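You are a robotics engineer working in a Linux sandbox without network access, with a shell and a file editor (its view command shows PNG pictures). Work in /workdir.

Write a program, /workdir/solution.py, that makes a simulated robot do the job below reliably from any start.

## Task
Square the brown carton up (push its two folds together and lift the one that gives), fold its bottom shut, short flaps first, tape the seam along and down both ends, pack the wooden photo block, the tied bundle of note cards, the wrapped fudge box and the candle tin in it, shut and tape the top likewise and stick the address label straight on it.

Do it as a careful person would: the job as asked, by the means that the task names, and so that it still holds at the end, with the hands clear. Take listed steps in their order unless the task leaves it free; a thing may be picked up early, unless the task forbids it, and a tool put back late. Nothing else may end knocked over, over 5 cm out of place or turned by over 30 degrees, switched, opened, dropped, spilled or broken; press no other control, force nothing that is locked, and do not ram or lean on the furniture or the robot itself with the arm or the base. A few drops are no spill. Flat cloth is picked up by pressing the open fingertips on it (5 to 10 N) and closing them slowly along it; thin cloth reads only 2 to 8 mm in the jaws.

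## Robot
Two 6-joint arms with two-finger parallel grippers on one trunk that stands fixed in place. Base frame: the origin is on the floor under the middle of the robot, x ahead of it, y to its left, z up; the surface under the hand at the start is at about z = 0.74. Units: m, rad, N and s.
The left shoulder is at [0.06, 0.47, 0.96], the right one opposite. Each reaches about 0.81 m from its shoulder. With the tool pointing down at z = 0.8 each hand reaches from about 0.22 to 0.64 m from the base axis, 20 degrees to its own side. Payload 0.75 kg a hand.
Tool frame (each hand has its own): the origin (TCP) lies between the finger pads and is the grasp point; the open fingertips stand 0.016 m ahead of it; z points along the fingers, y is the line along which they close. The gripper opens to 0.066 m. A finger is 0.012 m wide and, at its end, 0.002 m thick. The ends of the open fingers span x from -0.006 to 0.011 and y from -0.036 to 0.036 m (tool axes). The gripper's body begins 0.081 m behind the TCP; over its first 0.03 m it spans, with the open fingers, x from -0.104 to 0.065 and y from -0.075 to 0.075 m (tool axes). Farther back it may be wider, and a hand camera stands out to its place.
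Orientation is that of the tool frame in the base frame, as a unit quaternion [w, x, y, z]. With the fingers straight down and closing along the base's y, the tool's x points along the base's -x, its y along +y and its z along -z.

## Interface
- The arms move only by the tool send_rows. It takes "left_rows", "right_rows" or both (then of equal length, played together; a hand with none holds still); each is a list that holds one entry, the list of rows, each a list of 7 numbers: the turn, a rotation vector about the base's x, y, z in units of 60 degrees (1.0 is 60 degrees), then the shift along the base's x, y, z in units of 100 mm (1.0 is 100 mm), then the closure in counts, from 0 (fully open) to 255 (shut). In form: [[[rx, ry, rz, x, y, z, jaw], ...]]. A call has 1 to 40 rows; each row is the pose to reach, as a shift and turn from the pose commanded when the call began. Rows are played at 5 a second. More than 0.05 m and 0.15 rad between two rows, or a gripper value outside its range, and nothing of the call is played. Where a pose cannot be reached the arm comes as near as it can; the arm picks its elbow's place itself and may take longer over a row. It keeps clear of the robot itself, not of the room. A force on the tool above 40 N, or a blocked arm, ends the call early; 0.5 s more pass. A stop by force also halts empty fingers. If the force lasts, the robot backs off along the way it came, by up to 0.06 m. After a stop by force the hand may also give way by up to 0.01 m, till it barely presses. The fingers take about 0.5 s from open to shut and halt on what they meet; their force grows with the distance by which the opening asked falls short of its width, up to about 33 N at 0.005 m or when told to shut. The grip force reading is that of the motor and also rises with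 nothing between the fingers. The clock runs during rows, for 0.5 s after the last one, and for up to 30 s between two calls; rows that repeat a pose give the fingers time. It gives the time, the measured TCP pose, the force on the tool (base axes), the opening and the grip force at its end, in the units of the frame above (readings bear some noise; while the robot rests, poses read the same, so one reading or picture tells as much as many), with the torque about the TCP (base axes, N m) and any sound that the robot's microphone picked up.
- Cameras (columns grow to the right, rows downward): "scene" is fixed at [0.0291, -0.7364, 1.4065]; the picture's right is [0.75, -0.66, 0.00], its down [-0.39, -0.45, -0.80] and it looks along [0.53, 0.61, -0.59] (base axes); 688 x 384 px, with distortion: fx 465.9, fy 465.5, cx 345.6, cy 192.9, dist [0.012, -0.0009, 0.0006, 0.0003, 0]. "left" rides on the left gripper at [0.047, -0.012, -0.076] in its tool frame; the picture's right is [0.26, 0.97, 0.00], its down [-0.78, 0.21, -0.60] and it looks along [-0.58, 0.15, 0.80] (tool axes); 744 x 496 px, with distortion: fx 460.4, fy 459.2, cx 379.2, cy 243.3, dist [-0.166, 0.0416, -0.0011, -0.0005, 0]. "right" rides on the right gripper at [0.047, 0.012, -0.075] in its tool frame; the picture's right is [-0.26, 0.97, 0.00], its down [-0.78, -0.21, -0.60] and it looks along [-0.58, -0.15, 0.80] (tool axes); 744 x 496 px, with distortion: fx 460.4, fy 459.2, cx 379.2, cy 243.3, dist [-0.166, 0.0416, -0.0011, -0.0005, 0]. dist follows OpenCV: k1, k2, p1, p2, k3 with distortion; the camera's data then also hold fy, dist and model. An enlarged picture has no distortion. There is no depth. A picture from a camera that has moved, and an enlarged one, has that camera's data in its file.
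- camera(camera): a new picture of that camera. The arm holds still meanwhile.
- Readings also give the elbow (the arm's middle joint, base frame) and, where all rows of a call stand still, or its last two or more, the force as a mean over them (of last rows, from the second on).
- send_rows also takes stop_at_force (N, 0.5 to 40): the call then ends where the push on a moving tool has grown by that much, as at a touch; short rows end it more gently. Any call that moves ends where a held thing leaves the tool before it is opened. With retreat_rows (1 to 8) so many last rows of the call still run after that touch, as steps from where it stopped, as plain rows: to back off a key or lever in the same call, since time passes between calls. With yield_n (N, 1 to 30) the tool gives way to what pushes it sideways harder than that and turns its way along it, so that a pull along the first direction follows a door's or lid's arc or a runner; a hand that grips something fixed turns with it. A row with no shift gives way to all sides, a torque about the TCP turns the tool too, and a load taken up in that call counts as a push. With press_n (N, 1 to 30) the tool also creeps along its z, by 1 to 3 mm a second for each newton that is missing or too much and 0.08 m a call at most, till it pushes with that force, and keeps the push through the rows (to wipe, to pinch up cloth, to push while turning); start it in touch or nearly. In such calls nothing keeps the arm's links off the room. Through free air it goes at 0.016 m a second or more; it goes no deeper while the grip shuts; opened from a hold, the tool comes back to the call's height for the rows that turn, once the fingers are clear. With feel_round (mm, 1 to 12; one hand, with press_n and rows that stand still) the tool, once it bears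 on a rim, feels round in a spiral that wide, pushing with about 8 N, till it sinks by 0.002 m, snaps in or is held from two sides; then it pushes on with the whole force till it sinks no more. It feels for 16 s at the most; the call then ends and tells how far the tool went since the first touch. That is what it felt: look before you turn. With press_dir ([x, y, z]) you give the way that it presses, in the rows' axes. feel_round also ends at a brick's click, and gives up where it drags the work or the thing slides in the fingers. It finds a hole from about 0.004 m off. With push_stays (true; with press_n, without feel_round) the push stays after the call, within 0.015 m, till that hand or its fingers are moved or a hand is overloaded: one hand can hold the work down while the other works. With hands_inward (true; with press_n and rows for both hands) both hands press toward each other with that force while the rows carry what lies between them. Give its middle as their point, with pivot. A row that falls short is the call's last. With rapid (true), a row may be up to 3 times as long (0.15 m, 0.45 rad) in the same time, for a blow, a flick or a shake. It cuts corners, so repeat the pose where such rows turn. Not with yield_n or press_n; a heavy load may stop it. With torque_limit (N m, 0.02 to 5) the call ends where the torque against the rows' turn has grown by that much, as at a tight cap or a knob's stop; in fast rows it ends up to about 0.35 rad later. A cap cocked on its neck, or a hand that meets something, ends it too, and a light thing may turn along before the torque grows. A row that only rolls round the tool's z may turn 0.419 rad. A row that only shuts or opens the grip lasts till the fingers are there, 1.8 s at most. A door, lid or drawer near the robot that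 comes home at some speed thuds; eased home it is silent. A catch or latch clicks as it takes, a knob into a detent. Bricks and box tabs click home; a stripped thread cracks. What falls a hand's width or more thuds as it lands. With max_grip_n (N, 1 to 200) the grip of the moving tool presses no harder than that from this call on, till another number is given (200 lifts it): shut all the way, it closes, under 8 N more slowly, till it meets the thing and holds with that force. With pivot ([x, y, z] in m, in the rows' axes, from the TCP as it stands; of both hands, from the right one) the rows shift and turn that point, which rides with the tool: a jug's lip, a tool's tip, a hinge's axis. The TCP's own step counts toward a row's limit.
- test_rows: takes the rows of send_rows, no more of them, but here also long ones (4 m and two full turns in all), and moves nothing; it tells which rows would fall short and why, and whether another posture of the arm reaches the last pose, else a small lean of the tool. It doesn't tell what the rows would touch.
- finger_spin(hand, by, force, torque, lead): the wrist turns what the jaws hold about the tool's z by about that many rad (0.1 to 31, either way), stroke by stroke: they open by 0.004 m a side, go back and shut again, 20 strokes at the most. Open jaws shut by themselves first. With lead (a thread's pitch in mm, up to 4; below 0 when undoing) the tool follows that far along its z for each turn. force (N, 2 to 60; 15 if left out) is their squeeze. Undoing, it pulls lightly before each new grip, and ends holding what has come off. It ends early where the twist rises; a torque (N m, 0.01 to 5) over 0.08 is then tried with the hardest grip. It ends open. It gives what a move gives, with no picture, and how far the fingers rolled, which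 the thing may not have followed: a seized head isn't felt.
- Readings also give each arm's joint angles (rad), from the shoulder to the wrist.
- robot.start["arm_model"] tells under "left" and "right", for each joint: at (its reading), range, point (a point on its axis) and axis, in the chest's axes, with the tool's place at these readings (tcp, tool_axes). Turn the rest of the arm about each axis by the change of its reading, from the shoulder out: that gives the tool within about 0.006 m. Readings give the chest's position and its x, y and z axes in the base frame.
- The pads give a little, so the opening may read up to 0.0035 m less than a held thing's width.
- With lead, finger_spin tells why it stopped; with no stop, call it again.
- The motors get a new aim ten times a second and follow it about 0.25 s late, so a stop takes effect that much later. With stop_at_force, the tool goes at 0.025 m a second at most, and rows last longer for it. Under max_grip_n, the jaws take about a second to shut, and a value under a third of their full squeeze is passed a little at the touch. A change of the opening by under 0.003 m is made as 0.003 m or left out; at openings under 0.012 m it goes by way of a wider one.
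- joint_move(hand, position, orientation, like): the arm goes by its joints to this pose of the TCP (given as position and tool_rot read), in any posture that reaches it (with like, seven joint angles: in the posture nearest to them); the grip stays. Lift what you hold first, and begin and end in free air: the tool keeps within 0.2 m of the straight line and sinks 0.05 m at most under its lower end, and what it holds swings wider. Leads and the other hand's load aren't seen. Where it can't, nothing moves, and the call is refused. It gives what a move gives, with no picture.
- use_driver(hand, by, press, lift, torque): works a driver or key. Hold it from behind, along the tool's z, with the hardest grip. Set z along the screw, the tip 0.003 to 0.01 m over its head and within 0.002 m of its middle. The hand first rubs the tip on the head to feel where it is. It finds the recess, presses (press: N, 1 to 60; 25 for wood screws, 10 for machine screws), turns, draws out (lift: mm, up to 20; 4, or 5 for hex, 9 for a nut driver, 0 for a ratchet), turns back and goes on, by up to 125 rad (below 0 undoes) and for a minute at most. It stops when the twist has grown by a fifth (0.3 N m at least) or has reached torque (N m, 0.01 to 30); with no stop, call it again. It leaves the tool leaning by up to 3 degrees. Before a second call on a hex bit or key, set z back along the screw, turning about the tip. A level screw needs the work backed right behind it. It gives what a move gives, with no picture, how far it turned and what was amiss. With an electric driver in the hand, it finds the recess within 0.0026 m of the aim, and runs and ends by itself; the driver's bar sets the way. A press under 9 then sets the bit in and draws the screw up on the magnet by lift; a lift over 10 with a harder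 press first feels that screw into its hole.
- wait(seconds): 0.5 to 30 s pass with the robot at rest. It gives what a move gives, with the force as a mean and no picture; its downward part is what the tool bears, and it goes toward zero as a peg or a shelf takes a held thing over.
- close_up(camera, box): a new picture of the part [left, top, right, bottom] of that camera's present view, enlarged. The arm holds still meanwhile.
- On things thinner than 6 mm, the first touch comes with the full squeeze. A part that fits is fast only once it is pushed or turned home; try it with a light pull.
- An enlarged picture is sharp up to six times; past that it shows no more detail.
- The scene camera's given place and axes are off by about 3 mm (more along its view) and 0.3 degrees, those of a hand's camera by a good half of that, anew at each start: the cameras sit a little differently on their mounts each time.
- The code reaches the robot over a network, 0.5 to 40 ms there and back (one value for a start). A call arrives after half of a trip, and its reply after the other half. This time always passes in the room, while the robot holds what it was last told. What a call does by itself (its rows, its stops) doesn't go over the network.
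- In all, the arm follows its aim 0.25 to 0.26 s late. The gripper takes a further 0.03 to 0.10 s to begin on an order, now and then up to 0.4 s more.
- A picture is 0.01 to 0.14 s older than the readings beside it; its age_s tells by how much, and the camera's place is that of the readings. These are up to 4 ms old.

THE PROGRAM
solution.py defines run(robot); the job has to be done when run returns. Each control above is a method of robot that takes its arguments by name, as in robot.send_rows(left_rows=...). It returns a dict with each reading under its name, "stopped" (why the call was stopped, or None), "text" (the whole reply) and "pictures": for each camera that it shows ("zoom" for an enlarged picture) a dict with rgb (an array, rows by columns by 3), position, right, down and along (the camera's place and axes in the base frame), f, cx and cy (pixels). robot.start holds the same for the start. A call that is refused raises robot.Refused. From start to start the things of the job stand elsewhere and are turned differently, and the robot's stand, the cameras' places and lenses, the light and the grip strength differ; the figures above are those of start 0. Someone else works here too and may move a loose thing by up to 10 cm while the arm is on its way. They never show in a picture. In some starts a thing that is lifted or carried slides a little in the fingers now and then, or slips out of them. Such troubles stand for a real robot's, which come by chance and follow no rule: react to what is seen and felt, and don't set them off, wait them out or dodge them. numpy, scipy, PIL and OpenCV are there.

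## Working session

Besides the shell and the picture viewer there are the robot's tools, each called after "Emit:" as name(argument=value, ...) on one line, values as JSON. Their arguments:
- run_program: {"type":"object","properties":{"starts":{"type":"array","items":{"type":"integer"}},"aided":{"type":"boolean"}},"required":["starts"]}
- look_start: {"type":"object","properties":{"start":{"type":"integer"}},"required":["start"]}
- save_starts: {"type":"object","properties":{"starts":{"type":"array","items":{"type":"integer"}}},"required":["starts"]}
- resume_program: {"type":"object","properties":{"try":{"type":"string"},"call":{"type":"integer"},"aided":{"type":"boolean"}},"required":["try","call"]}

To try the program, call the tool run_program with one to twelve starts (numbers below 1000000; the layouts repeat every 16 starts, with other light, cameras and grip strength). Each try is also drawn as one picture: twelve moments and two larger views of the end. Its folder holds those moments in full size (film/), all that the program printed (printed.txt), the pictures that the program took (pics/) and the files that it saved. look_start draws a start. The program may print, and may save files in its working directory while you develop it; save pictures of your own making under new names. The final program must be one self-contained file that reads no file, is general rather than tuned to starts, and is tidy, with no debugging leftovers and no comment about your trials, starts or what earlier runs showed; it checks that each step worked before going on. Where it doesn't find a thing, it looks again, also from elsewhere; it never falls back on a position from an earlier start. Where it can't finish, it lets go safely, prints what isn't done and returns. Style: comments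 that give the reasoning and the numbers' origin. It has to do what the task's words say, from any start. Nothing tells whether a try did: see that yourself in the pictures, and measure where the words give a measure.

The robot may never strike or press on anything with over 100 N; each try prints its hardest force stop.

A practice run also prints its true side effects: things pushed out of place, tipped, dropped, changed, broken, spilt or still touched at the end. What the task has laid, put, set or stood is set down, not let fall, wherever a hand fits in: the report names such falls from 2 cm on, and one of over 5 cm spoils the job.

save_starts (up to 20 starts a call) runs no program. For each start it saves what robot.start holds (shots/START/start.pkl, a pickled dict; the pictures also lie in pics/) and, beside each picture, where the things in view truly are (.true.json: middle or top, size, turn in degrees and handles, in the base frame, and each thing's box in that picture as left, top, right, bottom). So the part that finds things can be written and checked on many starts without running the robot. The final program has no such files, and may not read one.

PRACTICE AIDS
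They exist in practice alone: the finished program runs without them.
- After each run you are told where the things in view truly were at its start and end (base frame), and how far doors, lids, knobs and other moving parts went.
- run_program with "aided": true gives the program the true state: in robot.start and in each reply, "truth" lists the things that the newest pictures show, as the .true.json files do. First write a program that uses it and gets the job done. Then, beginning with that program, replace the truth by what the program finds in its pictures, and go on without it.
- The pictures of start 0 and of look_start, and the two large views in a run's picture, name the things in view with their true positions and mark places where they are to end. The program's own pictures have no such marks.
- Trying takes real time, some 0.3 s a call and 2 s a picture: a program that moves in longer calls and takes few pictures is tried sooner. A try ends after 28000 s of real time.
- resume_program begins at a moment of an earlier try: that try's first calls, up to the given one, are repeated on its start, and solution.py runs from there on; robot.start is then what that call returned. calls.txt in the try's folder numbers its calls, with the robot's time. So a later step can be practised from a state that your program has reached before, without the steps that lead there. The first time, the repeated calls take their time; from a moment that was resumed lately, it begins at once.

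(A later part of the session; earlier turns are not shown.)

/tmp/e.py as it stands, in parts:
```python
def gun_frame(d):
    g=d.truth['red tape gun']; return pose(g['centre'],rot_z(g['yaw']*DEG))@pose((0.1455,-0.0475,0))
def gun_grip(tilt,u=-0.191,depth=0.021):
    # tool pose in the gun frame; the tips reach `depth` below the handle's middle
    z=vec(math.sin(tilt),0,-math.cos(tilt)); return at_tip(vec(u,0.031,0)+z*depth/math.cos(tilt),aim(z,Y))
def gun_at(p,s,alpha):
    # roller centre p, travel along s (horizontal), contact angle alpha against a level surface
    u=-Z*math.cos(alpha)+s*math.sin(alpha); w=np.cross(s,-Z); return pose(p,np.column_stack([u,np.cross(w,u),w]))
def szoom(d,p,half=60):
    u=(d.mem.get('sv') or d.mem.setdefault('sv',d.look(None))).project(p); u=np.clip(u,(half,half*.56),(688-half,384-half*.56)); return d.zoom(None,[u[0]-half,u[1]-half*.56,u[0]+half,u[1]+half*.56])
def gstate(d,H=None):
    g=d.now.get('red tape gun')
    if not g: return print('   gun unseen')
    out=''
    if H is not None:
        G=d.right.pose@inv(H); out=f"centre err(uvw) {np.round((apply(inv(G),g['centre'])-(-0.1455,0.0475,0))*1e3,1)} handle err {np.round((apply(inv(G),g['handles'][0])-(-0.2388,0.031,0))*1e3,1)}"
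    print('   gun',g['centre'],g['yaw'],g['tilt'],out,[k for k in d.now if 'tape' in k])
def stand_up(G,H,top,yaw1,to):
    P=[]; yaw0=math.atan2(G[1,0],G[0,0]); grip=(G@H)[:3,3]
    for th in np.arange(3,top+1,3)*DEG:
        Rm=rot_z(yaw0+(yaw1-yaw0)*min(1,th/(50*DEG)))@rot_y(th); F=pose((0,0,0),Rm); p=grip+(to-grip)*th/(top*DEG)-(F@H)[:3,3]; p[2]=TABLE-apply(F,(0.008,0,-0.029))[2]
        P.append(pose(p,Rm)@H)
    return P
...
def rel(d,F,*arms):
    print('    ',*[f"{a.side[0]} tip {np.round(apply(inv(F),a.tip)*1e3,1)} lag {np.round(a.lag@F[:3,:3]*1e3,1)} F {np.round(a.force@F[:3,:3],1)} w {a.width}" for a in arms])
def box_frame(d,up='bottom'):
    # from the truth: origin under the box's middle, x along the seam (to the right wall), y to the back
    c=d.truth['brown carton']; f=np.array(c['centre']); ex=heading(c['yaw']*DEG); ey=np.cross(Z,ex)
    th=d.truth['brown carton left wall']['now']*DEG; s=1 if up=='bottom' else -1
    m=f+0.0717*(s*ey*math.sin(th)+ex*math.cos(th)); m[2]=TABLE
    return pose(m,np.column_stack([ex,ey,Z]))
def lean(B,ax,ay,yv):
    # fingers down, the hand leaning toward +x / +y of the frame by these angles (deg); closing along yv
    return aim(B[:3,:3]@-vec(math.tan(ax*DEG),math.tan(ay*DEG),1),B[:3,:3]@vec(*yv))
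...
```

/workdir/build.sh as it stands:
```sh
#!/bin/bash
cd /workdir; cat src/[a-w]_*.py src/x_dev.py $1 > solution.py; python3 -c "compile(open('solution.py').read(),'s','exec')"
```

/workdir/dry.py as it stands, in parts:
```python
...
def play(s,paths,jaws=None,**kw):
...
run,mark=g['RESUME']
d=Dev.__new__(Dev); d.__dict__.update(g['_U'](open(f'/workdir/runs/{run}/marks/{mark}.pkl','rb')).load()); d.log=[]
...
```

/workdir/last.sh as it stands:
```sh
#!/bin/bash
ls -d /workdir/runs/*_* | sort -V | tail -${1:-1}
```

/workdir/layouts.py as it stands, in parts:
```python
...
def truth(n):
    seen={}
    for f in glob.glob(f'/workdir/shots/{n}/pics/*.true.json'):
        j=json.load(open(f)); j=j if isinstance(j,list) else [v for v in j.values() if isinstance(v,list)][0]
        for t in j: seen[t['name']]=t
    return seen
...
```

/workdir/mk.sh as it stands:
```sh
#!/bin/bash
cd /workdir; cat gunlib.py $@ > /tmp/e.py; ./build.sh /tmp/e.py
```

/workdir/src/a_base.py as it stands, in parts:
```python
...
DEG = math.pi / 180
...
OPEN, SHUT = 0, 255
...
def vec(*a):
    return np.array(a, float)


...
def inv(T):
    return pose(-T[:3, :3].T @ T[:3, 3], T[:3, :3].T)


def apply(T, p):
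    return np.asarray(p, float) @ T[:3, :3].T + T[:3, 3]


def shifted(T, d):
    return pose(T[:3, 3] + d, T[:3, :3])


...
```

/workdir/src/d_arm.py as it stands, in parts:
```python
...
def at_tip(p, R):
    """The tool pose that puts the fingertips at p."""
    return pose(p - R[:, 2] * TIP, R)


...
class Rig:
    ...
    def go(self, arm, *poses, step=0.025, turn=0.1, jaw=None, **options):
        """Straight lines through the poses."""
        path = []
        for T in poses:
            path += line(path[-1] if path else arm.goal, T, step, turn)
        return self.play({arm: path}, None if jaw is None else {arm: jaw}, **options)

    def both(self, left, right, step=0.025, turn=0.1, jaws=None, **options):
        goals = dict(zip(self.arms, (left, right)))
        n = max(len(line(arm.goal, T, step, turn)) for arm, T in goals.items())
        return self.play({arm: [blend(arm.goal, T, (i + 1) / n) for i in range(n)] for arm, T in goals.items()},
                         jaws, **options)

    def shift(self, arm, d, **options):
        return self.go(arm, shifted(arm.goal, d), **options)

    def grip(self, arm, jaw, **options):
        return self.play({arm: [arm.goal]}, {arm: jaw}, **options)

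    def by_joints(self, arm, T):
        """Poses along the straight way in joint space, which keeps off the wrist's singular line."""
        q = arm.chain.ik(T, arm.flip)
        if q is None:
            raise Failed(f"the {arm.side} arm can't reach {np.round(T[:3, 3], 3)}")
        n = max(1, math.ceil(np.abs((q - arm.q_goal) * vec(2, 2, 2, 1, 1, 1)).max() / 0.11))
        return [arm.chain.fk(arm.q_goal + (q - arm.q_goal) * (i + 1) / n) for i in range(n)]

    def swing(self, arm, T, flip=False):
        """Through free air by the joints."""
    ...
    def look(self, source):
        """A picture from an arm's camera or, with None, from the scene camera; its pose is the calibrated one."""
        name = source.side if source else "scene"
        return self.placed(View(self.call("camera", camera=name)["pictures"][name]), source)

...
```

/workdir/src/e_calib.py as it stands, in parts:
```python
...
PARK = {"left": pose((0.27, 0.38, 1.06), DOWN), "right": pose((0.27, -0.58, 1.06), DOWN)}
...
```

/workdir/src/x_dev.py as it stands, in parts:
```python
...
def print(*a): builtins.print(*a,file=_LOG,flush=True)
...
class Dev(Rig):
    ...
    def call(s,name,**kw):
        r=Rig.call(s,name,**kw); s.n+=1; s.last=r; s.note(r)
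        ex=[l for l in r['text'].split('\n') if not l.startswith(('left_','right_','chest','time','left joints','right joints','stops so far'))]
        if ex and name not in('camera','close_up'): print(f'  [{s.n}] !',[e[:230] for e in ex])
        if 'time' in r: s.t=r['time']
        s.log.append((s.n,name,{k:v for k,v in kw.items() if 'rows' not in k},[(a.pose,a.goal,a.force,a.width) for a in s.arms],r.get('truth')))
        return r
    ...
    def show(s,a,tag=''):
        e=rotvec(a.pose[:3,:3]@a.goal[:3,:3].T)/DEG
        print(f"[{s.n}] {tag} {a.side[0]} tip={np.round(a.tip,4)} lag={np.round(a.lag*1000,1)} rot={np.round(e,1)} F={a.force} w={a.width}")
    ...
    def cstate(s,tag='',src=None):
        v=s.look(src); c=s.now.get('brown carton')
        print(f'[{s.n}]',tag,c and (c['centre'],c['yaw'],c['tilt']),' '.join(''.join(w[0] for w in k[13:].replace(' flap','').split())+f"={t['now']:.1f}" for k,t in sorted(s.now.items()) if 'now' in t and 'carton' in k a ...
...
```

Emit:
resume_program(try="039_start11", call=87, aided=true)

```text
start 11: the program ran to its end; ended at 202 s after 29 calls; force stops 0; side effects: none; picture: runs/040_start11/film.png
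truly, at the start (base frame, m): brown carton middle [0.48, -0.063, 0.742], turned -69.0 degrees; wooden photo block middle [0.357, 0.183, 0.752], turned -88.0 degrees; brown carton inside top [0.441, -0.078, 0.813], turned -69.0 degrees; tied bundle of note cards middle [0.498, 0.123, 0.75], turned -100.0 degrees; wrapped fudge box middle [0.344, 0.267, 0.757], turned 54.0 degrees; candle tin middle [0.491, 0.306, 0.757], turned -110.0 degrees; address label middle [0.602, 0.214, 0.815], turned -98.0 degrees; brown carton left bottom flap middle [0.395, -0.064, 0.748], turned to 0.0 degrees (shut 90.0, open 0.0); brown carton front bottom flap middle [0.402, -0.093, 0.742], turned to 0.0 degrees (shut 90.0, open 0.0); brown carton left wall middle [0.469, -0.035, 0.748], turned to 2.0 degrees (shut 90.0, open 0.0); label feeder middle [0.628, 0.21, 0.777], turned -98.0 degrees; brown carton back bottom flap middle [0.452, -0.224, 0.751], turned to 0.0 degrees (shut 90.0, open 0.0); brown carton back wall middle [0.53, -0.194, 0.751], turned to 178.0 degrees (shut 90.0, open 0.0); brown carton left top flap middle [0.544, -0.007, 0.748], turned to 0.0 degrees (shut 90.0, open 0.0); brown carton front top flap middle [0.559, -0.034, 0.742], turned to 0.0 degrees (shut 90.0, open 0.0)
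truly, at the end (base frame, m): brown carton middle [0.305, -0.044, 0.859], turned -107.0 degrees; wooden photo block middle [0.357, 0.183, 0.752], turned -88.0 degrees; brown carton inside top [0.373, -0.065, 0.901], turned -107.0 degrees; tied bundle of note cards middle [0.498, 0.123, 0.75], turned -100.0 degrees; wrapped fudge box middle [0.344, 0.267, 0.757], turned 54.0 degrees; candle tin middle [0.491, 0.306, 0.757], turned -110.0 degrees; address label middle [0.602, 0.214, 0.815], turned -98.0 degrees; brown carton left bottom flap middle [0.396, 0.01, 0.932], turned to 37.3 degrees (shut 90.0, open 0.0); brown carton right bottom flap middle [0.35, -0.143, 0.931], turned to 38.4 degrees (shut 90.0, open 0.0); brown carton left wall middle [0.403, 0.031, 0.859], turned to 88.5 degrees (shut 90.0, open 0.0); brown carton right wall middle [0.343, -0.164, 0.859], turned to 88.5 degrees (shut 90.0, open 0.0); brown carton back bottom flap middle [0.441, -0.089, 0.943], turned to 0.0 degrees (shut 90.0, open 0.0); brown carton front bottom flap middle [0.305, -0.044, 0.943], turned to 0.1 degrees (shut 90.0, open 0.0); brown carton back wall middle [0.441, -0.089, 0.859], turned to 91.5 degrees (shut 90.0, open 0.0); brown carton left top flap middle [0.403, 0.031, 0.779], turned to 0.0 degrees (shut 90.0, open 0.0); brown carton right top flap middle [0.343, -0.164, 0.779], turned to -0.0 degrees (shut 90.0, open 0.0)
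truly, parts that move: brown carton left bottom flap turns from 90 (shut) to 0 (open) degrees: 0 at the start, 0 to 75.9 on the way, 37.3 at the end; brown carton front bottom flap turns from 90 (shut) to 0 (open) degrees: 0 at the start, 0 to 0.1 on the way, 0.1 at the end; brown carton left wall turns from 90 (shut) to 0 (open) degrees: 2 at the start, 2 to 135.1 on the way, 88.5 at the end; brown carton back bottom flap turns from 90 (shut) to 0 (open) degrees: 0 at the start, 0 to 0 on the way, 0 at the end; brown carton back wall turns from 90 (shut) to 0 (open) degrees: 178 at the start, 45 to 178 on the way, 91.5 at the end; brown carton left top flap turns from 90 (shut) to 0 (open) degrees: 0 at the start, 0 to 0 on the way, 0 at the end; brown carton front top flap turns from 90 (shut) to 0 (open) degrees: 0 at the start, 0 to 0.9 on the way, 0.9 at the end; brown carton right wall turns from 90 (shut) to 0 (open) degrees: 131.5 at the start, 88.5 to 135 on the way, 88.5 at the end
```

```bash
cd /workdir && cat $(./last.sh)/out.txt
```

```text
[89] {'th': 112} ([0.341, -0.126, 0.859], -107.0, 90) bt=1.3 bw=71.8 lw=108.2 rw=108.2
[91] {'mz': 0.9} ([0.34, -0.129, 0.869], -106.0, 85) bt=1.3 bw=71.7 lw=108.3 rw=108.3
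[93] {'mx': 0.385, 'my': -0.06, 'yaw': -72} ([0.304, -0.068, 0.858], -106.0, 81) bt=1.3 bw=72.6 lw=107.4 rw=107.4
[95] {'th': 70} ([0.308, -0.051, 0.859], -108.0, 90) bt=1.2 bw=83.4 ft=0.9 lw=96.6 rw=96.6
[97] up ([0.308, -0.051, 0.859], -108.0, 90) bt=1.2 bw=83.4 lw=96.6 rw=96.6
[ 0.3783 -0.0652  0.74  ]
== mark placed call 97
[100] pre ([0.308, -0.051, 0.859], -108.0, 90) bt=1.2 bw=83.4 lw=96.6 rw=96.6
     l tip [-111.    -0.2  211.5] lag [ 1.5 -0.2  0.3] F [-0.2  1.1  1.8] w 0.0 r tip [113.5   0.8 208.4] lag [ 0.8  0.9 -2.7] F [-0.6  0.5  2.2] w 0.0
[102] 5 ([0.31, -0.047, 0.859], -109.0, 90) bw=87.7 ft=0.9 lb=2.8 lw=92.3 rb=2.5 rw=92.3
     l tip [-103.6    2.8  212.8] lag [-3.8  2.6 -0.1] F [-4.9 -6.3 -0.9] w 0.0 r tip [101.8   2.2 209.4] lag [ 2.1  2.2 -3.4] F [ 5.2 -2.  -1.2] w 0.0
[104] 15 ([0.312, -0.044, 0.859], -109.0, 90) bt=1.2 bw=89.1 lb=8.4 lw=90.9 rb=9.8 rw=90.9
     l tip [-100.8    6.1  211.4] lag [-9.5  5.9 -0.2] F [-6.  -7.7  0.2] w 0.0 r tip [ 93.3   3.7 208.2] lag [ 2.   3.7 -3.3] F [ 6.5 -2.1 -0.6] w 0.0
[106] 30 ([0.314, -0.042, 0.859], -109.0, 90) bt=1.4 bw=89.6 lb=16.1 lw=90.4 rb=21.9 rw=90.4
     l tip [-96.1  11.  207.9] lag [-16.5  10.6   1. ] F [-8.1 -6.6  0.6] w 0.0 r tip [ 83.4   5.7 204.3] lag [ 3.7  5.6 -2.6] F [ 9.2 -1.3  0.4] w 0.0
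[108] 45 ([0.314, -0.042, 0.859], -109.0, 90) bw=89.6 lb=28.8 lw=90.4 rb=35.5 rw=90.4
     l tip [-87.5  12.4 202.5] lag [-17.7  12.    2.8] F [-9.  -5.7  1.9] w 0.0 r tip [ 73.8   5.6 199.7] lag [ 4.1  5.5 -0. ] F [ 8.  -1.8  1.2] w 0.0
[110] 70 ([0.313, -0.042, 0.859], -109.0, 90) bw=89.6 lb=56.5 lw=90.4 rb=59.9 rw=90.4
     l tip [-71.4  11.3 189.2] lag [-12.6  10.9   5.5] F [-6.3 -4.6  3.2] w 0.0 r tip [ 60.7   4.9 186.4] lag [1.9 4.8 2.7] F [ 6.8 -1.5  3.7] w 0.0
[112] 90 ([0.312, -0.041, 0.859], -109.0, 90) bw=89.8 lb=75.9 lw=90.2 rb=78.2 rw=90.2
     l tip [-64.9  10.1 176.3] lag [-9.   9.7  7.3] F [-5.4 -4.8  4.2] w 0.0 r tip [ 55.6   4.1 173.6] lag [-0.3  4.   4.5] F [ 3.6 -1.1  4.1] w 0.0
== mark short90 call 114
[116] 0 ([0.305, -0.044, 0.859], -107.0, 90) bw=91.5 lb=37.3 lw=88.5 rb=38.4 rw=88.5
     l tip [-104.     0.1  210.8] lag [ 0.   0.2 -2.1] F [2.7 8.  0.1] w 0.0 r tip [103.7   0.6 213.2] lag [-0.3  0.6  0.2] F [-3.8  2.7 -0.1] w 0.0
```

```bash
cd /workdir && cat > e13.py <<'EOF'
RESUME=('040_start11','short90')
def main(d,L,R):
    B=box_frame(d); print(B[:3,3]); P=lambda *p:apply(B,p); ex,ey=B[:3,0],B[:3,1]
    def short(s,th,r,ax):
        t=th*DEG; p=vec(0.098-r*math.sin(t)+0.006*math.cos(t),0.015,0.163+r*math.cos(t)+0.006*math.sin(t))*vec(s,1,1)
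        return at_tip(P(*p),lean(B,s*ax,-6,(-1,0,0)))
    rr=lambda t:np.interp(t,(0,90,140),(0.05,0.042,0.04)); ax=lambda t:np.interp(t,(0,90,140),(40,30,15))
    def arc(a,b,f):
        ts=np.linspace(a,b,int(abs(b-a)/8)+2)[1:]
        for s,arm in ((-1,L),(1,R)): arm.push=-f*(s*ex*math.cos(b*DEG)+Z*math.sin(b*DEG))
        d.play({L:[short(-1,t,rr(t),ax(t)) for t in ts],R:[short(1,t,rr(t),ax(t)) for t in ts]}); d.cstate(b); rel(d,B,L,R)
    for a,b in ((90,100),(100,115),(115,128)): arc(a,b,7)
    d.call('wait',seconds=12); d.cstate('held'); d.look(L); d.look(R)
    arc(128,70,0)
    d.both(shifted(L.goal,Z*0.1-ex*0.05),shifted(R.goal,Z*0.1+ex*0.05)); d.cstate('free'); d.mark('shorts')
    B=box_frame(d); print(B[:3,3]); P=lambda *p:apply(B,p); ex,ey=B[:3,0],B[:3,1]
    def long(s,th):
        r=0.055; t=th*DEG; p=vec(0,0.069-r*math.sin(t)+0.006*math.cos(t),0.167+r*math.cos(t)+0.006*math.sin(t))*vec(1,s,1)
        p[0]=s*np.interp(th,(50,90),(0,0.008))
        return at_tip(P(*p),lean(B,s*45,s*np.interp(th,(0,90),(25,0)),(0,-s,0)))
    d.play({L:d.by_joints(L,shifted(long(-1,-15),Z*0.06)),R:d.by_joints(R,shifted(long(1,-15),Z*0.06))})
    d.both(long(-1,-15),long(1,-15)); d.cstate('pre')
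    def arc2(a,b,f):
        ts=np.linspace(a,b,int(abs(b-a)/8)+2)[1:]
        for s,arm in ((-1,L),(1,R)): arm.push=-f*(s*ey*math.cos(b*DEG)+Z*math.sin(b*DEG))
        d.play({L:[long(-1,t) for t in ts],R:[long(1,t) for t in ts]}); d.cstate(b); rel(d,B,L,R)
    for a,b,f in ((-15,10,2),(10,25,5),(25,45,8),(45,70,8),(70,90,8)): arc2(a,b,f)
    d.call('wait',seconds=10); d.cstate('held'); d.look(L); d.look(R); d.mark('longs_held')
    arc2(90,30,0); d.both(shifted(L.goal,Z*0.05-ex*0.05),shifted(R.goal,Z*0.05+ex*0.05)); d.cstate('free'); d.mark('longs')
EOF
./mk.sh e13.py && python3 dry.py
```

```text
dry ok
```

```bash
cd /workdir && sed -i 's/lean(B,s\*45,s\*np.interp(th,(0,90),(25,0)),(0,-s,0))/lean(B,s*52,s*np.interp(th,(0,90),(35,8)),(0,s,0))/' e13.py && ./mk.sh e13.py && python3 dry.py
```

```text
dry ok
```

Emit:
resume_program(try="040_start11", call=114, aided=true)

```text
start 11: the program ran to its end; ended at 245 s after 35 calls; force stops 0; side effects: none; picture: runs/041_start11/film.png
truly, at the start (base frame, m): brown carton middle [0.48, -0.063, 0.742], turned -69.0 degrees; wooden photo block middle [0.357, 0.183, 0.752], turned -88.0 degrees; brown carton inside top [0.441, -0.078, 0.813], turned -69.0 degrees; tied bundle of note cards middle [0.498, 0.123, 0.75], turned -100.0 degrees; wrapped fudge box middle [0.344, 0.267, 0.757], turned 54.0 degrees; candle tin middle [0.491, 0.306, 0.757], turned -110.0 degrees; address label middle [0.602, 0.214, 0.815], turned -98.0 degrees; brown carton left bottom flap middle [0.395, -0.064, 0.748], turned to 0.0 degrees (shut 90.0, open 0.0); brown carton front bottom flap middle [0.402, -0.093, 0.742], turned to 0.0 degrees (shut 90.0, open 0.0); brown carton left wall middle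 [0.469, -0.035, 0.748], turned to 2.0 degrees (shut 90.0, open 0.0); label feeder middle [0.628, 0.21, 0.777], turned -98.0 degrees; brown carton back bottom flap middle [0.452, -0.224, 0.751], turned to 0.0 degrees (shut 90.0, open 0.0); brown carton back wall middle [0.53, -0.194, 0.751], turned to 178.0 degrees (shut 90.0, open 0.0); brown carton left top flap middle [0.544, -0.007, 0.748], turned to 0.0 degrees (shut 90.0, open 0.0); brown carton front top flap middle [0.559, -0.034, 0.742], turned to 0.0 degrees (shut 90.0, open 0.0)
truly, at the end (base frame, m): brown carton middle [0.361, -0.003, 0.927], turned -120.0 degrees; wooden photo block middle [0.357, 0.183, 0.752], turned -88.0 degrees; brown carton inside top [0.428, -0.041, 0.895], turned -120.0 degrees; tied bundle of note cards middle [0.498, 0.123, 0.75], turned -100.0 degrees; wrapped fudge box middle [0.344, 0.267, 0.757], turned 54.0 degrees; candle tin middle [0.491, 0.306, 0.757], turned -110.0 degrees; address label middle [0.602, 0.214, 0.815], turned -98.0 degrees; brown carton front bottom flap middle [0.42, -0.037, 0.975], turned to 4.4 degrees (shut 90.0, open 0.0); brown carton right bottom flap middle [0.401, -0.105, 0.9], turned to 78.6 degrees (shut 90.0, open 0.0); brown carton left bottom flap middle [0.466, 0.012, 0.901], turned to 79.9 degrees (shut 90.0, open 0.0); brown carton front top flap middle [0.304, 0.03, 0.875], turned to 1.2 degrees (shut 90.0, open 0.0); brown carton right wall middle [0.348, -0.115, 0.869], turned to 88.3 degrees (shut 90.0, open 0.0); brown carton left wall middle [0.449, 0.062, 0.869], turned to 88.3 degrees (shut 90.0, open 0.0); brown carton back bottom flap middle [0.491, -0.082, 0.866], turned to 6.2 degrees (shut 90.0, open 0.0); brown carton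 back wall middle [0.435, -0.05, 0.812], turned to 91.7 degrees (shut 90.0, open 0.0); brown carton right top flap middle [0.292, -0.083, 0.821], turned to -0.0 degrees (shut 90.0, open 0.0)
truly, parts that move: brown carton left bottom flap turns from 90 (shut) to 0 (open) degrees: 0 at the start, 0 to 133.4 on the way, 79.9 at the end; brown carton front bottom flap turns from 90 (shut) to 0 (open) degrees: 0 at the start, 0 to 17.3 on the way, 4.4 at the end; brown carton left wall turns from 90 (shut) to 0 (open) degrees: 2 at the start, 2 to 108.3 on the way, 88.3 at the end; brown carton back bottom flap turns from 90 (shut) to 0 (open) degrees: 0 at the start, 0 to 18.4 on the way, 6.2 at the end; brown carton back wall turns from 90 (shut) to 0 (open) degrees: 178 at the start, 71.7 to 178 on the way, 91.7 at the end; brown carton left top flap turns from 90 (shut) to 0 (open) degrees: 0 at the start, 0 to 0 on the way, 0 at the end; brown carton front top flap turns from 90 (shut) to 0 (open) degrees: 0 at the start, -2.8 to 1.2 on the way, 1.2 at the end; brown carton right wall turns from 90 (shut) to 0 (open) degrees: 97.5 at the start, 88.3 to 108.3 on the way, 88.3 at the end
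```

```bash
cd /workdir && cat $(./last.sh)/out.txt
```

```text
[ 0.3799 -0.0641  0.74  ]
[116] 100 ([0.318, -0.046, 0.859], -109.0, 90) bw=88.9 lb=103.9 lw=91.1 rb=104.0 rw=91.1
     l tip [-61.   16.2 156.4] lag [-4.8  1.3 -5.2] F [-1.7 -3.6  4.7] w 0.0 r tip [ 57.5  10.8 155.2] lag [ 1.3 -4.  -6.3] F [ 3.6 -2.4  2.8] w 0.0
[118] 115 ([0.319, -0.046, 0.859], -109.0, 90) bw=89.1 lb=120.7 lw=90.9 rb=119.4 rw=90.9
     l tip [-65.   17.2 144.6] lag [-6.5  2.4 -6.4] F [-2.4 -7.4  2.8] w 0.0 r tip [ 61.   14.6 144.6] lag [ 2.5 -0.4 -6.5] F [ 2.5 -2.5  3. ] w 0.0
[120] 128 ([0.319, -0.046, 0.859], -109.0, 90) bw=89.1 lb=133.1 lw=90.9 rb=131.2 rw=90.9
     l tip [-70.1  17.5 136.9] lag [-7.6  2.6 -5.8] F [-1.6 -6.5  2.4] w 0.0 r tip [ 65.8  15.6 137.1] lag [ 3.1  0.7 -5.6] F [ 2.  -2.3  2.1] w 0.0
[122] held ([0.319, -0.046, 0.859], -109.0, 90) bw=89.1 lb=133.4 lw=90.9 rb=130.9 rw=90.9
[126] 70 ([0.317, -0.046, 0.859], -109.0, 90) bw=89.5 lb=80.3 lw=90.5 rb=78.6 rw=90.5
     l tip [-58.3  14.2 180.6] lag [ 0.7 -0.8 -2.9] F [ 3.6  7.2 -1.1] w 0.0 r tip [ 58.4  15.  183.4] lag [-0.5  0.  -0.2] F [-4.8  1.9 -0.3] w 0.0
[128] free ([0.317, -0.046, 0.859], -109.0, 90) bw=89.5 lb=80.3 lw=90.5 rb=78.6 rw=90.5
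== mark shorts call 128
[ 0.385  -0.0688  0.74  ]
[131] pre ([0.317, -0.046, 0.859], -109.0, 90) bt=1.9 bw=89.5 lb=80.3 lw=90.5 rb=78.6 rw=90.5
[133] 10 ([0.318, -0.051, 0.859], -110.0, 90) bb=5.9 bt=1.4 bw=88.7 fb=6.0 lb=80.3 lw=91.3 rb=78.6 rw=91.3
     l tip [  1.7 -67.9 219.8] lag [ 1.7 -2.5 -2.3] F [-3.5 -8.6  0.1] w 0.0 r tip [  2.9  71.5 218.9] lag [ 2.9  6.1 -3.3] F [-3.1  8.2  0. ] w 0.0
[135] 25 ([0.321, -0.053, 0.859], -110.0, 90) bb=17.1 bt=1.4 bw=89.9 fb=15.4 lb=80.3 lw=90.1 rb=79.1 rw=90.1
     l tip [  2.2 -56.3 218.4] lag [ 2.2 -4.9 -1. ] F [ -6.6 -15.1   4. ] w 0.0 r tip [  6.5  65.4 216.5] lag [ 6.6 13.8 -2.8] F [-2.3 13.8  1.3] w 0.0
[137] 45 ([0.329, -0.055, 0.859], -114.0, 90) bb=18.4 bt=2.8 bw=90.0 fb=17.3 ft=-2.5 lb=80.5 lw=90.0 rb=79.7 rw=90.0
     l tip [  7.7 -46.5 213.4] lag [  7.6 -11.8   3.3] F [ -9.4 -23.7  11.8] w 0.0 r tip [ 16.8  75.7 217.2] lag [17.1 40.   7. ] F [ 5.1 20.7 10.8] w 0.0
  [138] ! ['stopped in row 4 (right hand): the arm was blocked; the commanded pose is now the measured one']
[139] 70 None bb=16.1 bt=2.3 bw=89.7 fb=13.6 lb=80.7 lw=90.3 rb=79.2 rw=90.3
     l tip [ 11.6 -38.  209.9] lag [0. 0. 0.] F [1.  2.3 1.5] w 0.0 r tip [ 29.1  91.  220.3] lag [0. 0. 0.] F [4.8 0.6 1.3] w 0.0
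  [140] ! ['stopped in row 4 (right hand): the arm was blocked (hand on something outside); the commanded pose is now the measured one']
[141] 90 None bb=13.0 bt=1.2 bw=89.3 fb=11.2 lb=80.5 lw=90.7 rb=79.1 rw=90.7
     l tip [ 14.  -38.4 207. ] lag [0. 0. 0.] F [1.2 3.2 1.1] w 0.0 r tip [ 33.4 101.2 209.4] lag [0. 0. 0.] F [ 3.9  0.1 -1.9] w 0.0
[143] held ([0.348, -0.059, 0.859], -125.0, 90) bb=11.7 bt=1.2 bw=89.1 fb=10.2 lb=80.3 lw=90.9 rb=79.0 rw=90.9
== mark longs_held call 145
  [146] ! ['stopped in row 5 (right hand): the arm was blocked; the commanded pose is now the measured one']
[147] 30 ([0.344, -0.053, 0.859], -125.0, 90) bb=11.9 bw=89.7 fb=13.7 ft=1.2 lb=80.3 lw=90.3 rb=79.1 rw=90.3
     l tip [ 10.2 -40.9 205.9] lag [0. 0. 0.] F [-4.2 -7.7  0.6] w 0.0 r tip [ 28.4  96.8 207.1] lag [0. 0. 0.] F [-2.7  5.1  1.8] w 0.0
[149] free ([0.354, 0.001, 0.927], -120.0, 140) bb=6.2 bw=91.7 fb=4.4 ft=1.2 lb=79.9 lw=88.3 rb=78.6 rw=88.3
== mark longs call 149
```

```bash
cd /workdir && cat > e14.py <<'EOF'
RESUME=('041_start11','shorts')
def main(d,L,R):
    B=box_frame(d); print(B[:3,3]); P=lambda *p:apply(B,p); ex,ey=B[:3,0],B[:3,1]
    def short(s,th,r,ax):
        t=th*DEG; p=vec(0.098-r*math.sin(t)+0.006*math.cos(t),0.015,0.163+r*math.cos(t)+0.006*math.sin(t))*vec(s,1,1)
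        return at_tip(P(*p),lean(B,s*ax,-6,(-1,0,0)))
    rr=lambda t:np.interp(t,(0,90,140),(0.05,0.042,0.04)); ax=lambda t:np.interp(t,(0,90,130,150),(40,30,16,8))
    def arc(a,b,f):
        ts=np.linspace(a,b,int(abs(b-a)/10)+2)[1:]
        for s,arm in ((-1,L),(1,R)): arm.push=-f*(s*ex*math.cos(b*DEG)+Z*math.sin(b*DEG))
        d.play({L:[short(-1,t,rr(t),ax(t)) for t in ts],R:[short(1,t,rr(t),ax(t)) for t in ts]}); d.cstate(b); rel(d,B,L,R)
    d.both(short(-1,60,0.045,35),short(1,60,0.045,35))
    arc(60,130,5); d.call('wait',seconds=30); d.cstate('held'); arc(130,60,0)
    arc(60,130,5); arc(130,143,5); arc(143,60,0)
    arc(60,130,5); arc(130,143,5); d.call('wait',seconds=15); d.cstate('held'); arc(143,60,0)
    d.both(shifted(L.goal,Z*0.1-ex*0.05),shifted(R.goal,Z*0.1+ex*0.05)); d.call('wait',seconds=30); d.cstate('free'); d.mark('shorts')
    d.both(short(-1,60,0.045,35),short(1,60,0.045,35))
    arc(60,130,5); arc(130,155,5); d.call('wait',seconds=5); d.cstate('held'); d.look(L); arc(155,60,0)
    d.both(shifted(L.goal,Z*0.1-ex*0.05),shifted(R.goal,Z*0.1+ex*0.05)); d.cstate('free'); d.mark('shorts2')
EOF
./mk.sh e14.py && python3 dry.py
```

```text
dry ok
```

Emit:
resume_program(try="041_start11", call=128, aided=true)

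```text
start 11: the program ran to its end; ended at 330 s after 36 calls; force stops 0; side effects: none; picture: runs/042_start11/film.png
truly, at the start (base frame, m): brown carton middle [0.48, -0.063, 0.742], turned -69.0 degrees; wooden photo block middle [0.357, 0.183, 0.752], turned -88.0 degrees; brown carton inside top [0.441, -0.078, 0.813], turned -69.0 degrees; tied bundle of note cards middle [0.498, 0.123, 0.75], turned -100.0 degrees; wrapped fudge box middle [0.344, 0.267, 0.757], turned 54.0 degrees; candle tin middle [0.491, 0.306, 0.757], turned -110.0 degrees; address label middle [0.602, 0.214, 0.815], turned -98.0 degrees; brown carton left bottom flap middle [0.395, -0.064, 0.748], turned to 0.0 degrees (shut 90.0, open 0.0); brown carton front bottom flap middle [0.402, -0.093, 0.742], turned to 0.0 degrees (shut 90.0, open 0.0); brown carton left wall middle [0.469, -0.035, 0.748], turned to 2.0 degrees (shut 90.0, open 0.0); label feeder middle [0.628, 0.21, 0.777], turned -98.0 degrees; brown carton back bottom flap middle [0.452, -0.224, 0.751], turned to 0.0 degrees (shut 90.0, open 0.0); brown carton back wall middle [0.53, -0.194, 0.751], turned to 178.0 degrees (shut 90.0, open 0.0); brown carton left top flap middle [0.544, -0.007, 0.748], turned to 0.0 degrees (shut 90.0, open 0.0); brown carton front top flap middle [0.559, -0.034, 0.742], turned to 0.0 degrees (shut 90.0, open 0.0)
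truly, at the end (base frame, m): brown carton middle [0.314, -0.041, 0.859], turned -110.0 degrees; wooden photo block middle [0.357, 0.183, 0.752], turned -88.0 degrees; brown carton inside top [0.381, -0.065, 0.901], turned -110.0 degrees; tied bundle of note cards middle [0.498, 0.123, 0.75], turned -100.0 degrees; wrapped fudge box middle [0.344, 0.267, 0.757], turned 54.0 degrees; candle tin middle [0.491, 0.306, 0.757], turned -110.0 degrees; address label middle [0.602, 0.214, 0.815], turned -98.0 degrees; brown carton left bottom flap middle [0.402, -0.005, 0.903], turned to 90.1 degrees (shut 90.0, open 0.0); brown carton right bottom flap middle [0.36, -0.13, 0.904], turned to 89.3 degrees (shut 90.0, open 0.0); brown carton back bottom flap middle [0.447, -0.094, 0.943], turned to 0.0 degrees (shut 90.0, open 0.0); brown carton front bottom flap middle [0.314, -0.041, 0.943], turned to 0.0 degrees (shut 90.0, open 0.0); brown carton left wall middle [0.415, 0.028, 0.859], turned to 87.7 degrees (shut 90.0, open 0.0); brown carton right wall middle [0.346, -0.164, 0.859], turned to 87.7 degrees (shut 90.0, open 0.0); brown carton back wall middle [0.447, -0.094, 0.859], turned to 92.3 degrees (shut 90.0, open 0.0); brown carton left top flap middle [0.415, 0.028, 0.779], turned to 0.0 degrees (shut 90.0, open 0.0); brown carton right top flap middle [0.346, -0.164, 0.779], turned to -0.0 degrees (shut 90.0, open 0.0)
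truly, parts that move: brown carton left bottom flap turns from 90 (shut) to 0 (open) degrees: 0 at the start, 0 to 149.3 on the way, 90.1 at the end; brown carton front bottom flap turns from 90 (shut) to 0 (open) degrees: 0 at the start, 0 to 0.1 on the way, 0 at the end; brown carton left wall turns from 90 (shut) to 0 (open) degrees: 2 at the start, 2 to 91.1 on the way, 87.7 at the end; brown carton back bottom flap turns from 90 (shut) to 0 (open) degrees: 0 at the start, 0 to 0 on the way, 0 at the end; brown carton back wall turns from 90 (shut) to 0 (open) degrees: 178 at the start, 88.9 to 178 on the way, 92.3 at the end; brown carton left top flap turns from 90 (shut) to 0 (open) degrees: 0 at the start, 0 to 0 on the way, 0 at the end; brown carton front top flap turns from 90 (shut) to 0 (open) degrees: 0 at the start, 0 to 0 on the way, 0 at the end; brown carton right bottom flap turns from 90 (shut) to 0 (open) degrees: 78.2 at the start, 78.2 to 147.7 on the way, 89.3 at the end
```

```bash
cd /workdir && cat $(./last.sh)/out.txt
```

```text
[ 0.385  -0.0688  0.74  ]
[131] 130 ([0.318, -0.044, 0.859], -109.0, 90) bw=89.9 lb=130.2 lw=90.1 rb=132.9 rw=90.1
     l tip [-72.4  19.6 139.2] lag [-9.   4.6 -2.4] F [-3.5 -8.1  1.8] w 0.0 r tip [ 66.5  18.1 139. ] lag [ 3.2  3.1 -2.6] F [ 2.9 -1.3  3.1] w 0.0
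[133] held ([0.318, -0.044, 0.859], -109.0, 90) bw=89.9 lb=129.9 lw=90.1 rb=131.7 rw=90.1
[135] 60 ([0.317, -0.044, 0.859], -109.0, 90) bw=90.4 lb=80.3 lw=89.6 rb=79.9 rw=89.6
     l tip [-61.9  14.6 186.6] lag [ 0.5 -0.3 -3.8] F [ 2.9  6.8 -0.2] w 0.0 r tip [ 62.2  14.5 189.4] lag [-0.1 -0.5 -1.1] F [-4.   2.2 -0.2] w 0.0
[137] 130 ([0.32, -0.043, 0.859], -109.0, 90) bw=90.5 lb=130.6 lw=89.5 rb=133.7 rw=89.5
     l tip [-73.4  20.8 139.3] lag [-10.1   5.8  -2.3] F [-3.8 -8.8  2.4] w 0.0 r tip [ 66.4  18.5 138.9] lag [ 3.1  3.4 -2.7] F [ 3.  -1.5  3.8] w 0.0
[139] 143 ([0.319, -0.043, 0.859], -109.0, 90) bw=90.5 lb=141.4 lw=89.5 rb=145.5 rw=89.5
     l tip [-78.8  20.6 133.3] lag [-9.7  5.5 -1.4] F [-2.1 -7.7  2.9] w 0.0 r tip [ 71.9  18.4 132.6] lag [ 2.8  3.4 -2. ] F [ 1.4 -0.6  3.4] w 0.0
[141] 60 ([0.317, -0.043, 0.859], -109.0, 90) bw=91.0 lb=82.0 lw=89.0 rb=82.9 rw=89.0
     l tip [-63.   14.1 186.9] lag [-0.6 -0.8 -3.5] F [ 4.2  8.4 -0.8] w 0.0 r tip [ 62.4  14.2 191. ] lag [ 0.1 -0.8  0.5] F [-4.2  1.5 -0.3] w 0.0
[143] 130 ([0.319, -0.042, 0.859], -109.0, 90) bw=91.1 lb=130.0 lw=88.9 rb=133.1 rw=88.9
     l tip [-73.1  20.8 139.8] lag [-9.8  5.8 -1.8] F [-2.9 -7.2  2.6] w 0.0 r tip [ 65.9  18.  138.4] lag [ 2.6  3.1 -3.2] F [ 1.9 -1.9  1.8] w 0.0
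[145] 143 ([0.319, -0.042, 0.859], -109.0, 90) bw=91.1 lb=141.0 lw=88.9 rb=144.9 rw=88.9
     l tip [-78.5  20.6 133.9] lag [-9.2  5.5 -0.7] F [-1.9 -7.5  0.9] w 0.0 r tip [ 71.4  18.1 132.3] lag [ 2.1  3.1 -2.4] F [ 2.  -2.1  2. ] w 0.0
[147] held ([0.319, -0.042, 0.859], -109.0, 90) bw=91.1 lb=141.3 lw=88.9 rb=143.7 rw=88.9
[149] 60 ([0.317, -0.042, 0.859], -110.0, 90) bw=91.4 lb=85.4 lw=88.6 rb=86.9 rw=88.6
     l tip [-62.6  15.4 186.7] lag [-0.2  0.5 -3.7] F [ 3.7  8.2 -0.5] w 0.0 r tip [ 62.4  15.1 189.9] lag [ 0.1  0.2 -0.7] F [-5.1  2.2 -0.9] w 0.0
[152] free ([0.317, -0.042, 0.859], -110.0, 90) bw=91.4 lb=85.4 lw=88.6 rb=86.9 rw=88.6
== mark shorts call 152
[155] 130 ([0.318, -0.041, 0.859], -110.0, 90) bw=91.5 lb=132.1 lw=88.5 rb=133.2 rw=88.5
     l tip [-72.7  20.8 138.6] lag [-9.4  5.8 -3. ] F [-2.6 -7.3  2. ] w 0.0 r tip [ 66.4  18.5 138.2] lag [ 3.   3.5 -3.4] F [ 3.7 -1.7  2. ] w 0.0
[157] 155 ([0.316, -0.041, 0.859], -109.0, 90) bw=92.0 lb=149.2 lw=88.0 rb=147.6 rw=88.0
     l tip [-81.7  18.5 130. ] lag [-6.1  3.4  0.7] F [-0.9 -5.4  5.4] w 0.0 r tip [ 74.1  17.  131.1] lag [-1.4  2.   1.8] F [-2.7 -0.6  5.4] w 0.0
[159] held ([0.316, -0.041, 0.859], -109.0, 90) bw=92.0 lb=149.3 lw=88.0 rb=147.7 rw=88.0
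[162] 60 ([0.314, -0.041, 0.859], -110.0, 90) bw=92.3 lb=90.1 lw=87.7 rb=89.3 rw=87.7
     l tip [-62.5  14.6 187.5] lag [-0.1 -0.2 -2.9] F [4.1 8.4 0.1] w 0.0 r tip [ 61.8  15.  190.5] lag [-0.5 -0.1  0. ] F [-5.1  2.3 -1.4] w 0.0
[164] free ([0.314, -0.041, 0.859], -110.0, 90) bw=92.3 lb=90.1 lw=87.7 rb=89.3 rw=87.7
== mark shorts2 call 164
```

```bash
cd /workdir && cat > e15.py <<'EOF'
RESUME=('042_start11','shorts2')
def main(d,L,R):
    B=box_frame(d); print(B[:3,3]); P=lambda *p:apply(B,p); ex,ey=B[:3,0],B[:3,1]
    def long(s,th):
        r=0.055; t=th*DEG; p=vec(0,0.069-r*math.sin(t)+0.006*math.cos(t),0.167+r*math.cos(t)+0.006*math.sin(t))*vec(1,s,1)
        p[0]=s*np.interp(th,(50,90),(0,0.008))
        return at_tip(P(*p),lean(B,s*52,s*np.interp(th,(0,90),(35,8)),(0,s,0)))
    d.play({L:d.by_joints(L,shifted(long(-1,-15),Z*0.06)),R:d.by_joints(R,shifted(long(1,-15),Z*0.06))})
    d.both(long(-1,-15),long(1,-15)); d.cstate('pre')
    def arc2(a,b,f):
        ts=np.linspace(a,b,int(abs(b-a)/8)+2)[1:]
        for s,arm in ((-1,L),(1,R)): arm.push=-f*(s*ey*math.cos(b*DEG)+Z*math.sin(b*DEG))
        d.play({L:[long(-1,t) for t in ts],R:[long(1,t) for t in ts]}); d.cstate(b); rel(d,B,L,R)
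    for a,b,f in ((-15,10,2),(10,25,4),(25,45,6),(45,70,6),(70,90,6)): arc2(a,b,f)
    d.call('wait',seconds=8); d.cstate('held'); rel(d,B,L,R); d.look(L); d.look(R); d.mark('longs_held')
    arc2(90,30,0); d.both(shifted(L.goal,Z*0.05-ex*0.05),shifted(R.goal,Z*0.05+ex*0.05)); d.cstate('free'); d.mark('longs')
    B=box_frame(d); T=at_tip(P(-0.06,0,0.22),lean(B,-45,0,(0,-1,0)))
    d.play({L:d.by_joints(L,T),R:d.by_joints(R,PARK['right'])},{L:110}); d.cstate()
    for z,f in ((0.2,2),(0.185,6),(0.172,10)):
        L.push=-Z*f; d.go(L,at_tip(P(-0.06,0,z),T[:3,:3]),step=0.006); d.cstate(z); rel(d,B,L)
    d.look(L); d.mark('hold')
EOF
./mk.sh e15.py && python3 dry.py
```

```text
dry ok
```

Emit:
resume_program(try="042_start11", call=164, aided=true)

```text
start 11: the program ran to its end; ended at 364 s after 30 calls; force stops 0; side effects: parcel back bottom is still touched; parcel front bottom is still touched; picture: runs/043_start11/film.png
truly, at the start (base frame, m): brown carton middle [0.48, -0.063, 0.742], turned -69.0 degrees; wooden photo block middle [0.357, 0.183, 0.752], turned -88.0 degrees; brown carton inside top [0.441, -0.078, 0.813], turned -69.0 degrees; tied bundle of note cards middle [0.498, 0.123, 0.75], turned -100.0 degrees; wrapped fudge box middle [0.344, 0.267, 0.757], turned 54.0 degrees; candle tin middle [0.491, 0.306, 0.757], turned -110.0 degrees; address label middle [0.602, 0.214, 0.815], turned -98.0 degrees; brown carton left bottom flap middle [0.395, -0.064, 0.748], turned to 0.0 degrees (shut 90.0, open 0.0); brown carton front bottom flap middle [0.402, -0.093, 0.742], turned to 0.0 degrees (shut 90.0, open 0.0); brown carton left wall middle [0.469, -0.035, 0.748], turned to 2.0 degrees (shut 90.0, open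 0.0); label feeder middle [0.628, 0.21, 0.777], turned -98.0 degrees; brown carton back bottom flap middle [0.452, -0.224, 0.751], turned to 0.0 degrees (shut 90.0, open 0.0); brown carton back wall middle [0.53, -0.194, 0.751], turned to 178.0 degrees (shut 90.0, open 0.0); brown carton left top flap middle [0.544, -0.007, 0.748], turned to 0.0 degrees (shut 90.0, open 0.0); brown carton front top flap middle [0.559, -0.034, 0.742], turned to 0.0 degrees (shut 90.0, open 0.0)
truly, at the end (base frame, m): brown carton middle [0.317, -0.049, 0.859], turned -112.0 degrees; wooden photo block middle [0.357, 0.183, 0.752], turned -88.0 degrees; brown carton inside top [0.384, -0.076, 0.901], turned -112.0 degrees; tied bundle of note cards middle [0.498, 0.123, 0.75], turned -100.0 degrees; wrapped fudge box middle [0.344, 0.267, 0.757], turned 54.0 degrees; candle tin middle [0.491, 0.306, 0.757], turned -110.0 degrees; address label middle [0.602, 0.214, 0.815], turned -98.0 degrees; brown carton left bottom flap middle [0.408, -0.015, 0.903], turned to 90.0 degrees (shut 90.0, open 0.0); brown carton left wall middle [0.422, 0.018, 0.859], turned to 89.5 degrees (shut 90.0, open 0.0); brown carton front bottom flap middle [0.35, -0.063, 0.907], turned to 90.2 degrees (shut 90.0, open 0.0); brown carton back bottom flap middle [0.417, -0.091, 0.907], turned to 90.3 degrees (shut 90.0, open 0.0); brown carton back wall middle [0.45, -0.104, 0.859], turned to 90.5 degrees (shut 90.0, open 0.0); brown carton right bottom flap middle [0.359, -0.138, 0.903], turned to 90.0 degrees (shut 90.0, open 0.0); brown carton front top flap middle [0.317, -0.049, 0.775], turned to -0.0 degrees (shut 90.0, open 0.0); brown carton right wall middle [0.345, -0.171, 0.859], turned to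 89.5 degrees (shut 90.0, open 0.0); brown carton right top flap middle [0.345, -0.171, 0.779], turned to -0.0 degrees (shut 90.0, open 0.0)
truly, parts that move: brown carton left bottom flap turns from 90 (shut) to 0 (open) degrees: 0 at the start, 0 to 149.3 on the way, 90 at the end; brown carton front bottom flap turns from 90 (shut) to 0 (open) degrees: 0 at the start, 0 to 90.3 on the way, 90.2 at the end; brown carton left wall turns from 90 (shut) to 0 (open) degrees: 2 at the start, 2 to 90.5 on the way, 89.5 at the end; brown carton back bottom flap turns from 90 (shut) to 0 (open) degrees: 0 at the start, 0 to 90.3 on the way, 90.3 at the end; brown carton back wall turns from 90 (shut) to 0 (open) degrees: 178 at the start, 89.5 to 178 on the way, 90.5 at the end; brown carton left top flap turns from 90 (shut) to 0 (open) degrees: 0 at the start, 0 to 0 on the way, 0 at the end; brown carton front top flap turns from 90 (shut) to 0 (open) degrees: 0 at the start, 0 to 1.8 on the way, -0 at the end; brown carton right bottom flap turns from 90 (shut) to 0 (open) degrees: 78.6 at the start, 78.6 to 147.7 on the way, 90 at the end
```

```bash
cd /workdir && cat $(./last.sh)/out.txt
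```

```text
[ 0.3803 -0.0682  0.74  ]
[167] pre ([0.314, -0.041, 0.859], -110.0, 90) bw=92.3 ft=1.8 lb=90.1 lw=87.7 rb=89.3 rw=87.7
[169] 10 ([0.315, -0.046, 0.859], -111.0, 90) bb=5.6 bw=91.2 fb=5.4 ft=1.1 lb=90.0 lw=88.8 rb=89.2 rw=88.8
     l tip [  0.5 -68.1 219.6] lag [ 0.5 -2.6 -2.5] F [-3.4 -7.7  0. ] w 0.0 r tip [  3.1  71.9 219.1] lag [ 3.1  6.5 -3.1] F [-3.9  8.   0.4] w 0.0
[171] 25 ([0.316, -0.049, 0.859], -112.0, 90) bb=15.4 bw=89.7 fb=16.6 lb=90.0 lw=90.3 rb=89.2 rw=90.3
     l tip [  2.9 -55.9 217.9] lag [ 2.9 -4.5 -1.4] F [ -2.9 -11.8   1.9] w 0.0 r tip [  4.2  65.8 217.2] lag [ 4.3 14.2 -2.2] F [-3.9 11.5 -0.1] w 0.0
[173] 45 ([0.316, -0.049, 0.859], -112.0, 90) bb=42.0 bw=90.1 fb=40.1 lb=90.0 lw=89.9 rb=89.2 rw=89.9
     l tip [  3.2 -38.3 208.8] lag [ 3.2 -3.7 -1.2] F [-1.7 -9.8  4.2] w 0.0 r tip [  4.4  44.9 207.1] lag [ 4.4 10.2 -3. ] F [-2.8  9.   2.4] w 0.0
[175] 70 ([0.316, -0.048, 0.859], -112.0, 90) bb=72.5 bw=90.5 fb=69.7 lb=90.0 lw=89.5 rb=89.2 rw=89.5
     l tip [ -5.5 -19.1 190.1] lag [-1.4  0.3 -1.3] F [-2.7 -6.5  4.8] w 0.0 r tip [  4.4  18.2 189.1] lag [ 0.3 -1.2 -2.3] F [-3.4  4.3  3.7] w 0.0
[177] 90 ([0.316, -0.048, 0.859], -112.0, 90) bb=89.8 bw=90.5 fb=90.3 lb=90.0 lw=89.5 rb=90.0 rw=89.5
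     l tip [ -8.8 -14.  171.3] lag [-0.7  0.1 -1.7] F [-2.5 -5.3  5.8] w 0.0 r tip [  9.8  14.7 171. ] lag [ 1.8  0.7 -2. ] F [-3.   2.1  3.5] w 0.0
[179] held ([0.316, -0.048, 0.859], -112.0, 90) bb=90.3 bw=90.5 fb=90.3 lb=90.0 lw=89.5 rb=90.0 rw=89.5
     l tip [ -9.1 -13.  171.6] lag [-1.1  1.  -1.4] F [-1.9 -2.6  5.2] w 0.0 r tip [ 10.6  13.4 170.5] lag [ 2.5 -0.5 -2.5] F [-1.9  1.8  3.8] w 0.0
== mark longs_held call 181
[183] 30 ([0.316, -0.048, 0.859], -112.0, 90) bb=52.7 bw=90.5 fb=52.7 lb=90.0 rb=89.2 rw=89.5
     l tip [ -1.  -46.9 215.7] lag [-1.  -0.2 -1.9] F [ 2.8  5.9 -0.1] w 0.0 r tip [  0.3  47.5 217.1] lag [ 0.3  0.8 -0.5] F [ 3.7 -4.5 -0.3] w 0.0
[185] free ([0.316, -0.048, 0.859], -112.0, 90) bb=52.7 bw=90.5 fb=52.7 lb=90.0 rb=89.2 rw=89.5
== mark longs call 185
[187]  ([0.316, -0.048, 0.859], -112.0, 90) bb=52.7 bw=90.5 fb=52.7 lb=90.0 rb=89.2 rw=89.5
[189] 0.2 ([0.316, -0.049, 0.859], -112.0, 90) bb=60.4 bw=90.5 fb=61.4 ft=1.2 lb=90.0 rb=89.2 rw=89.5
     l tip [-60.9   0.6 201. ] lag [-0.9  0.6  1. ] F [1.2 1.1 3.9] w 0.0382
[191] 0.185 ([0.316, -0.049, 0.859], -112.0, 90) bb=77.0 bw=90.5 fb=77.1 ft=1.2 lb=90.0 rb=89.2 rw=89.5
     l tip [-60.6  -0.5 183.5] lag [-0.6 -0.5 -1.5] F [0.9 1.5 7.3] w 0.0382
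[193] 0.172 ([0.317, -0.049, 0.859], -112.0, 90) bb=90.3 bw=90.5 fb=90.2 lb=90.0 rb=90.0 rw=89.5
     l tip [-61.   -0.7 171. ] lag [-1.  -0.6 -1. ] F [-1.2 -0.6 11.9] w 0.0375
== mark hold call 194
```

```bash
cd /workdir && cat > e16.py <<'EOF'
RESUME=('043_start11','hold')
def main(d,L,R):
    B=box_frame(d); P=lambda *p:apply(B,p); ex,ey=B[:3,0],B[:3,1]
    d.look(R); print(d.truth['red tape gun'])
    G=gun_frame(d); H=gun_grip(0,depth=0.017); T=G@H
    d.grip(R,OPEN); d.swing(R,shifted(T,Z*0.12)); d.go(R,T,step=0.015); d.show(R); d.grip(R,SHUT); d.show(R); d.look(R); gstate(d,H)
    R.load,R.load_at=0.3,apply(inv(H),(-0.13,0.045,0))
    PP=stand_up(G,H,63,65*DEG,vec(0.37,-0.48,0))
    d.play({R:PP}); d.show(R); d.look(R); gstate(d,H)
    R.load=0.4
    d.shift(R,Z*0.03); s=-ex
    d.go(R,gun_at(P(0.25,0,0.122),s,0)@H,gun_at(P(0.16,0,0.122),s,20*DEG)@H,turn=0.07); d.show(R); print(R.q); d.look(R); gstate(d,H); szoom(d,P(0.13,0,0.15))
    d.mem.update(H=H,B=B); d.mark('gun')
EOF
./mk.sh e16.py && python3 dry.py
```

```text
dry ok
```

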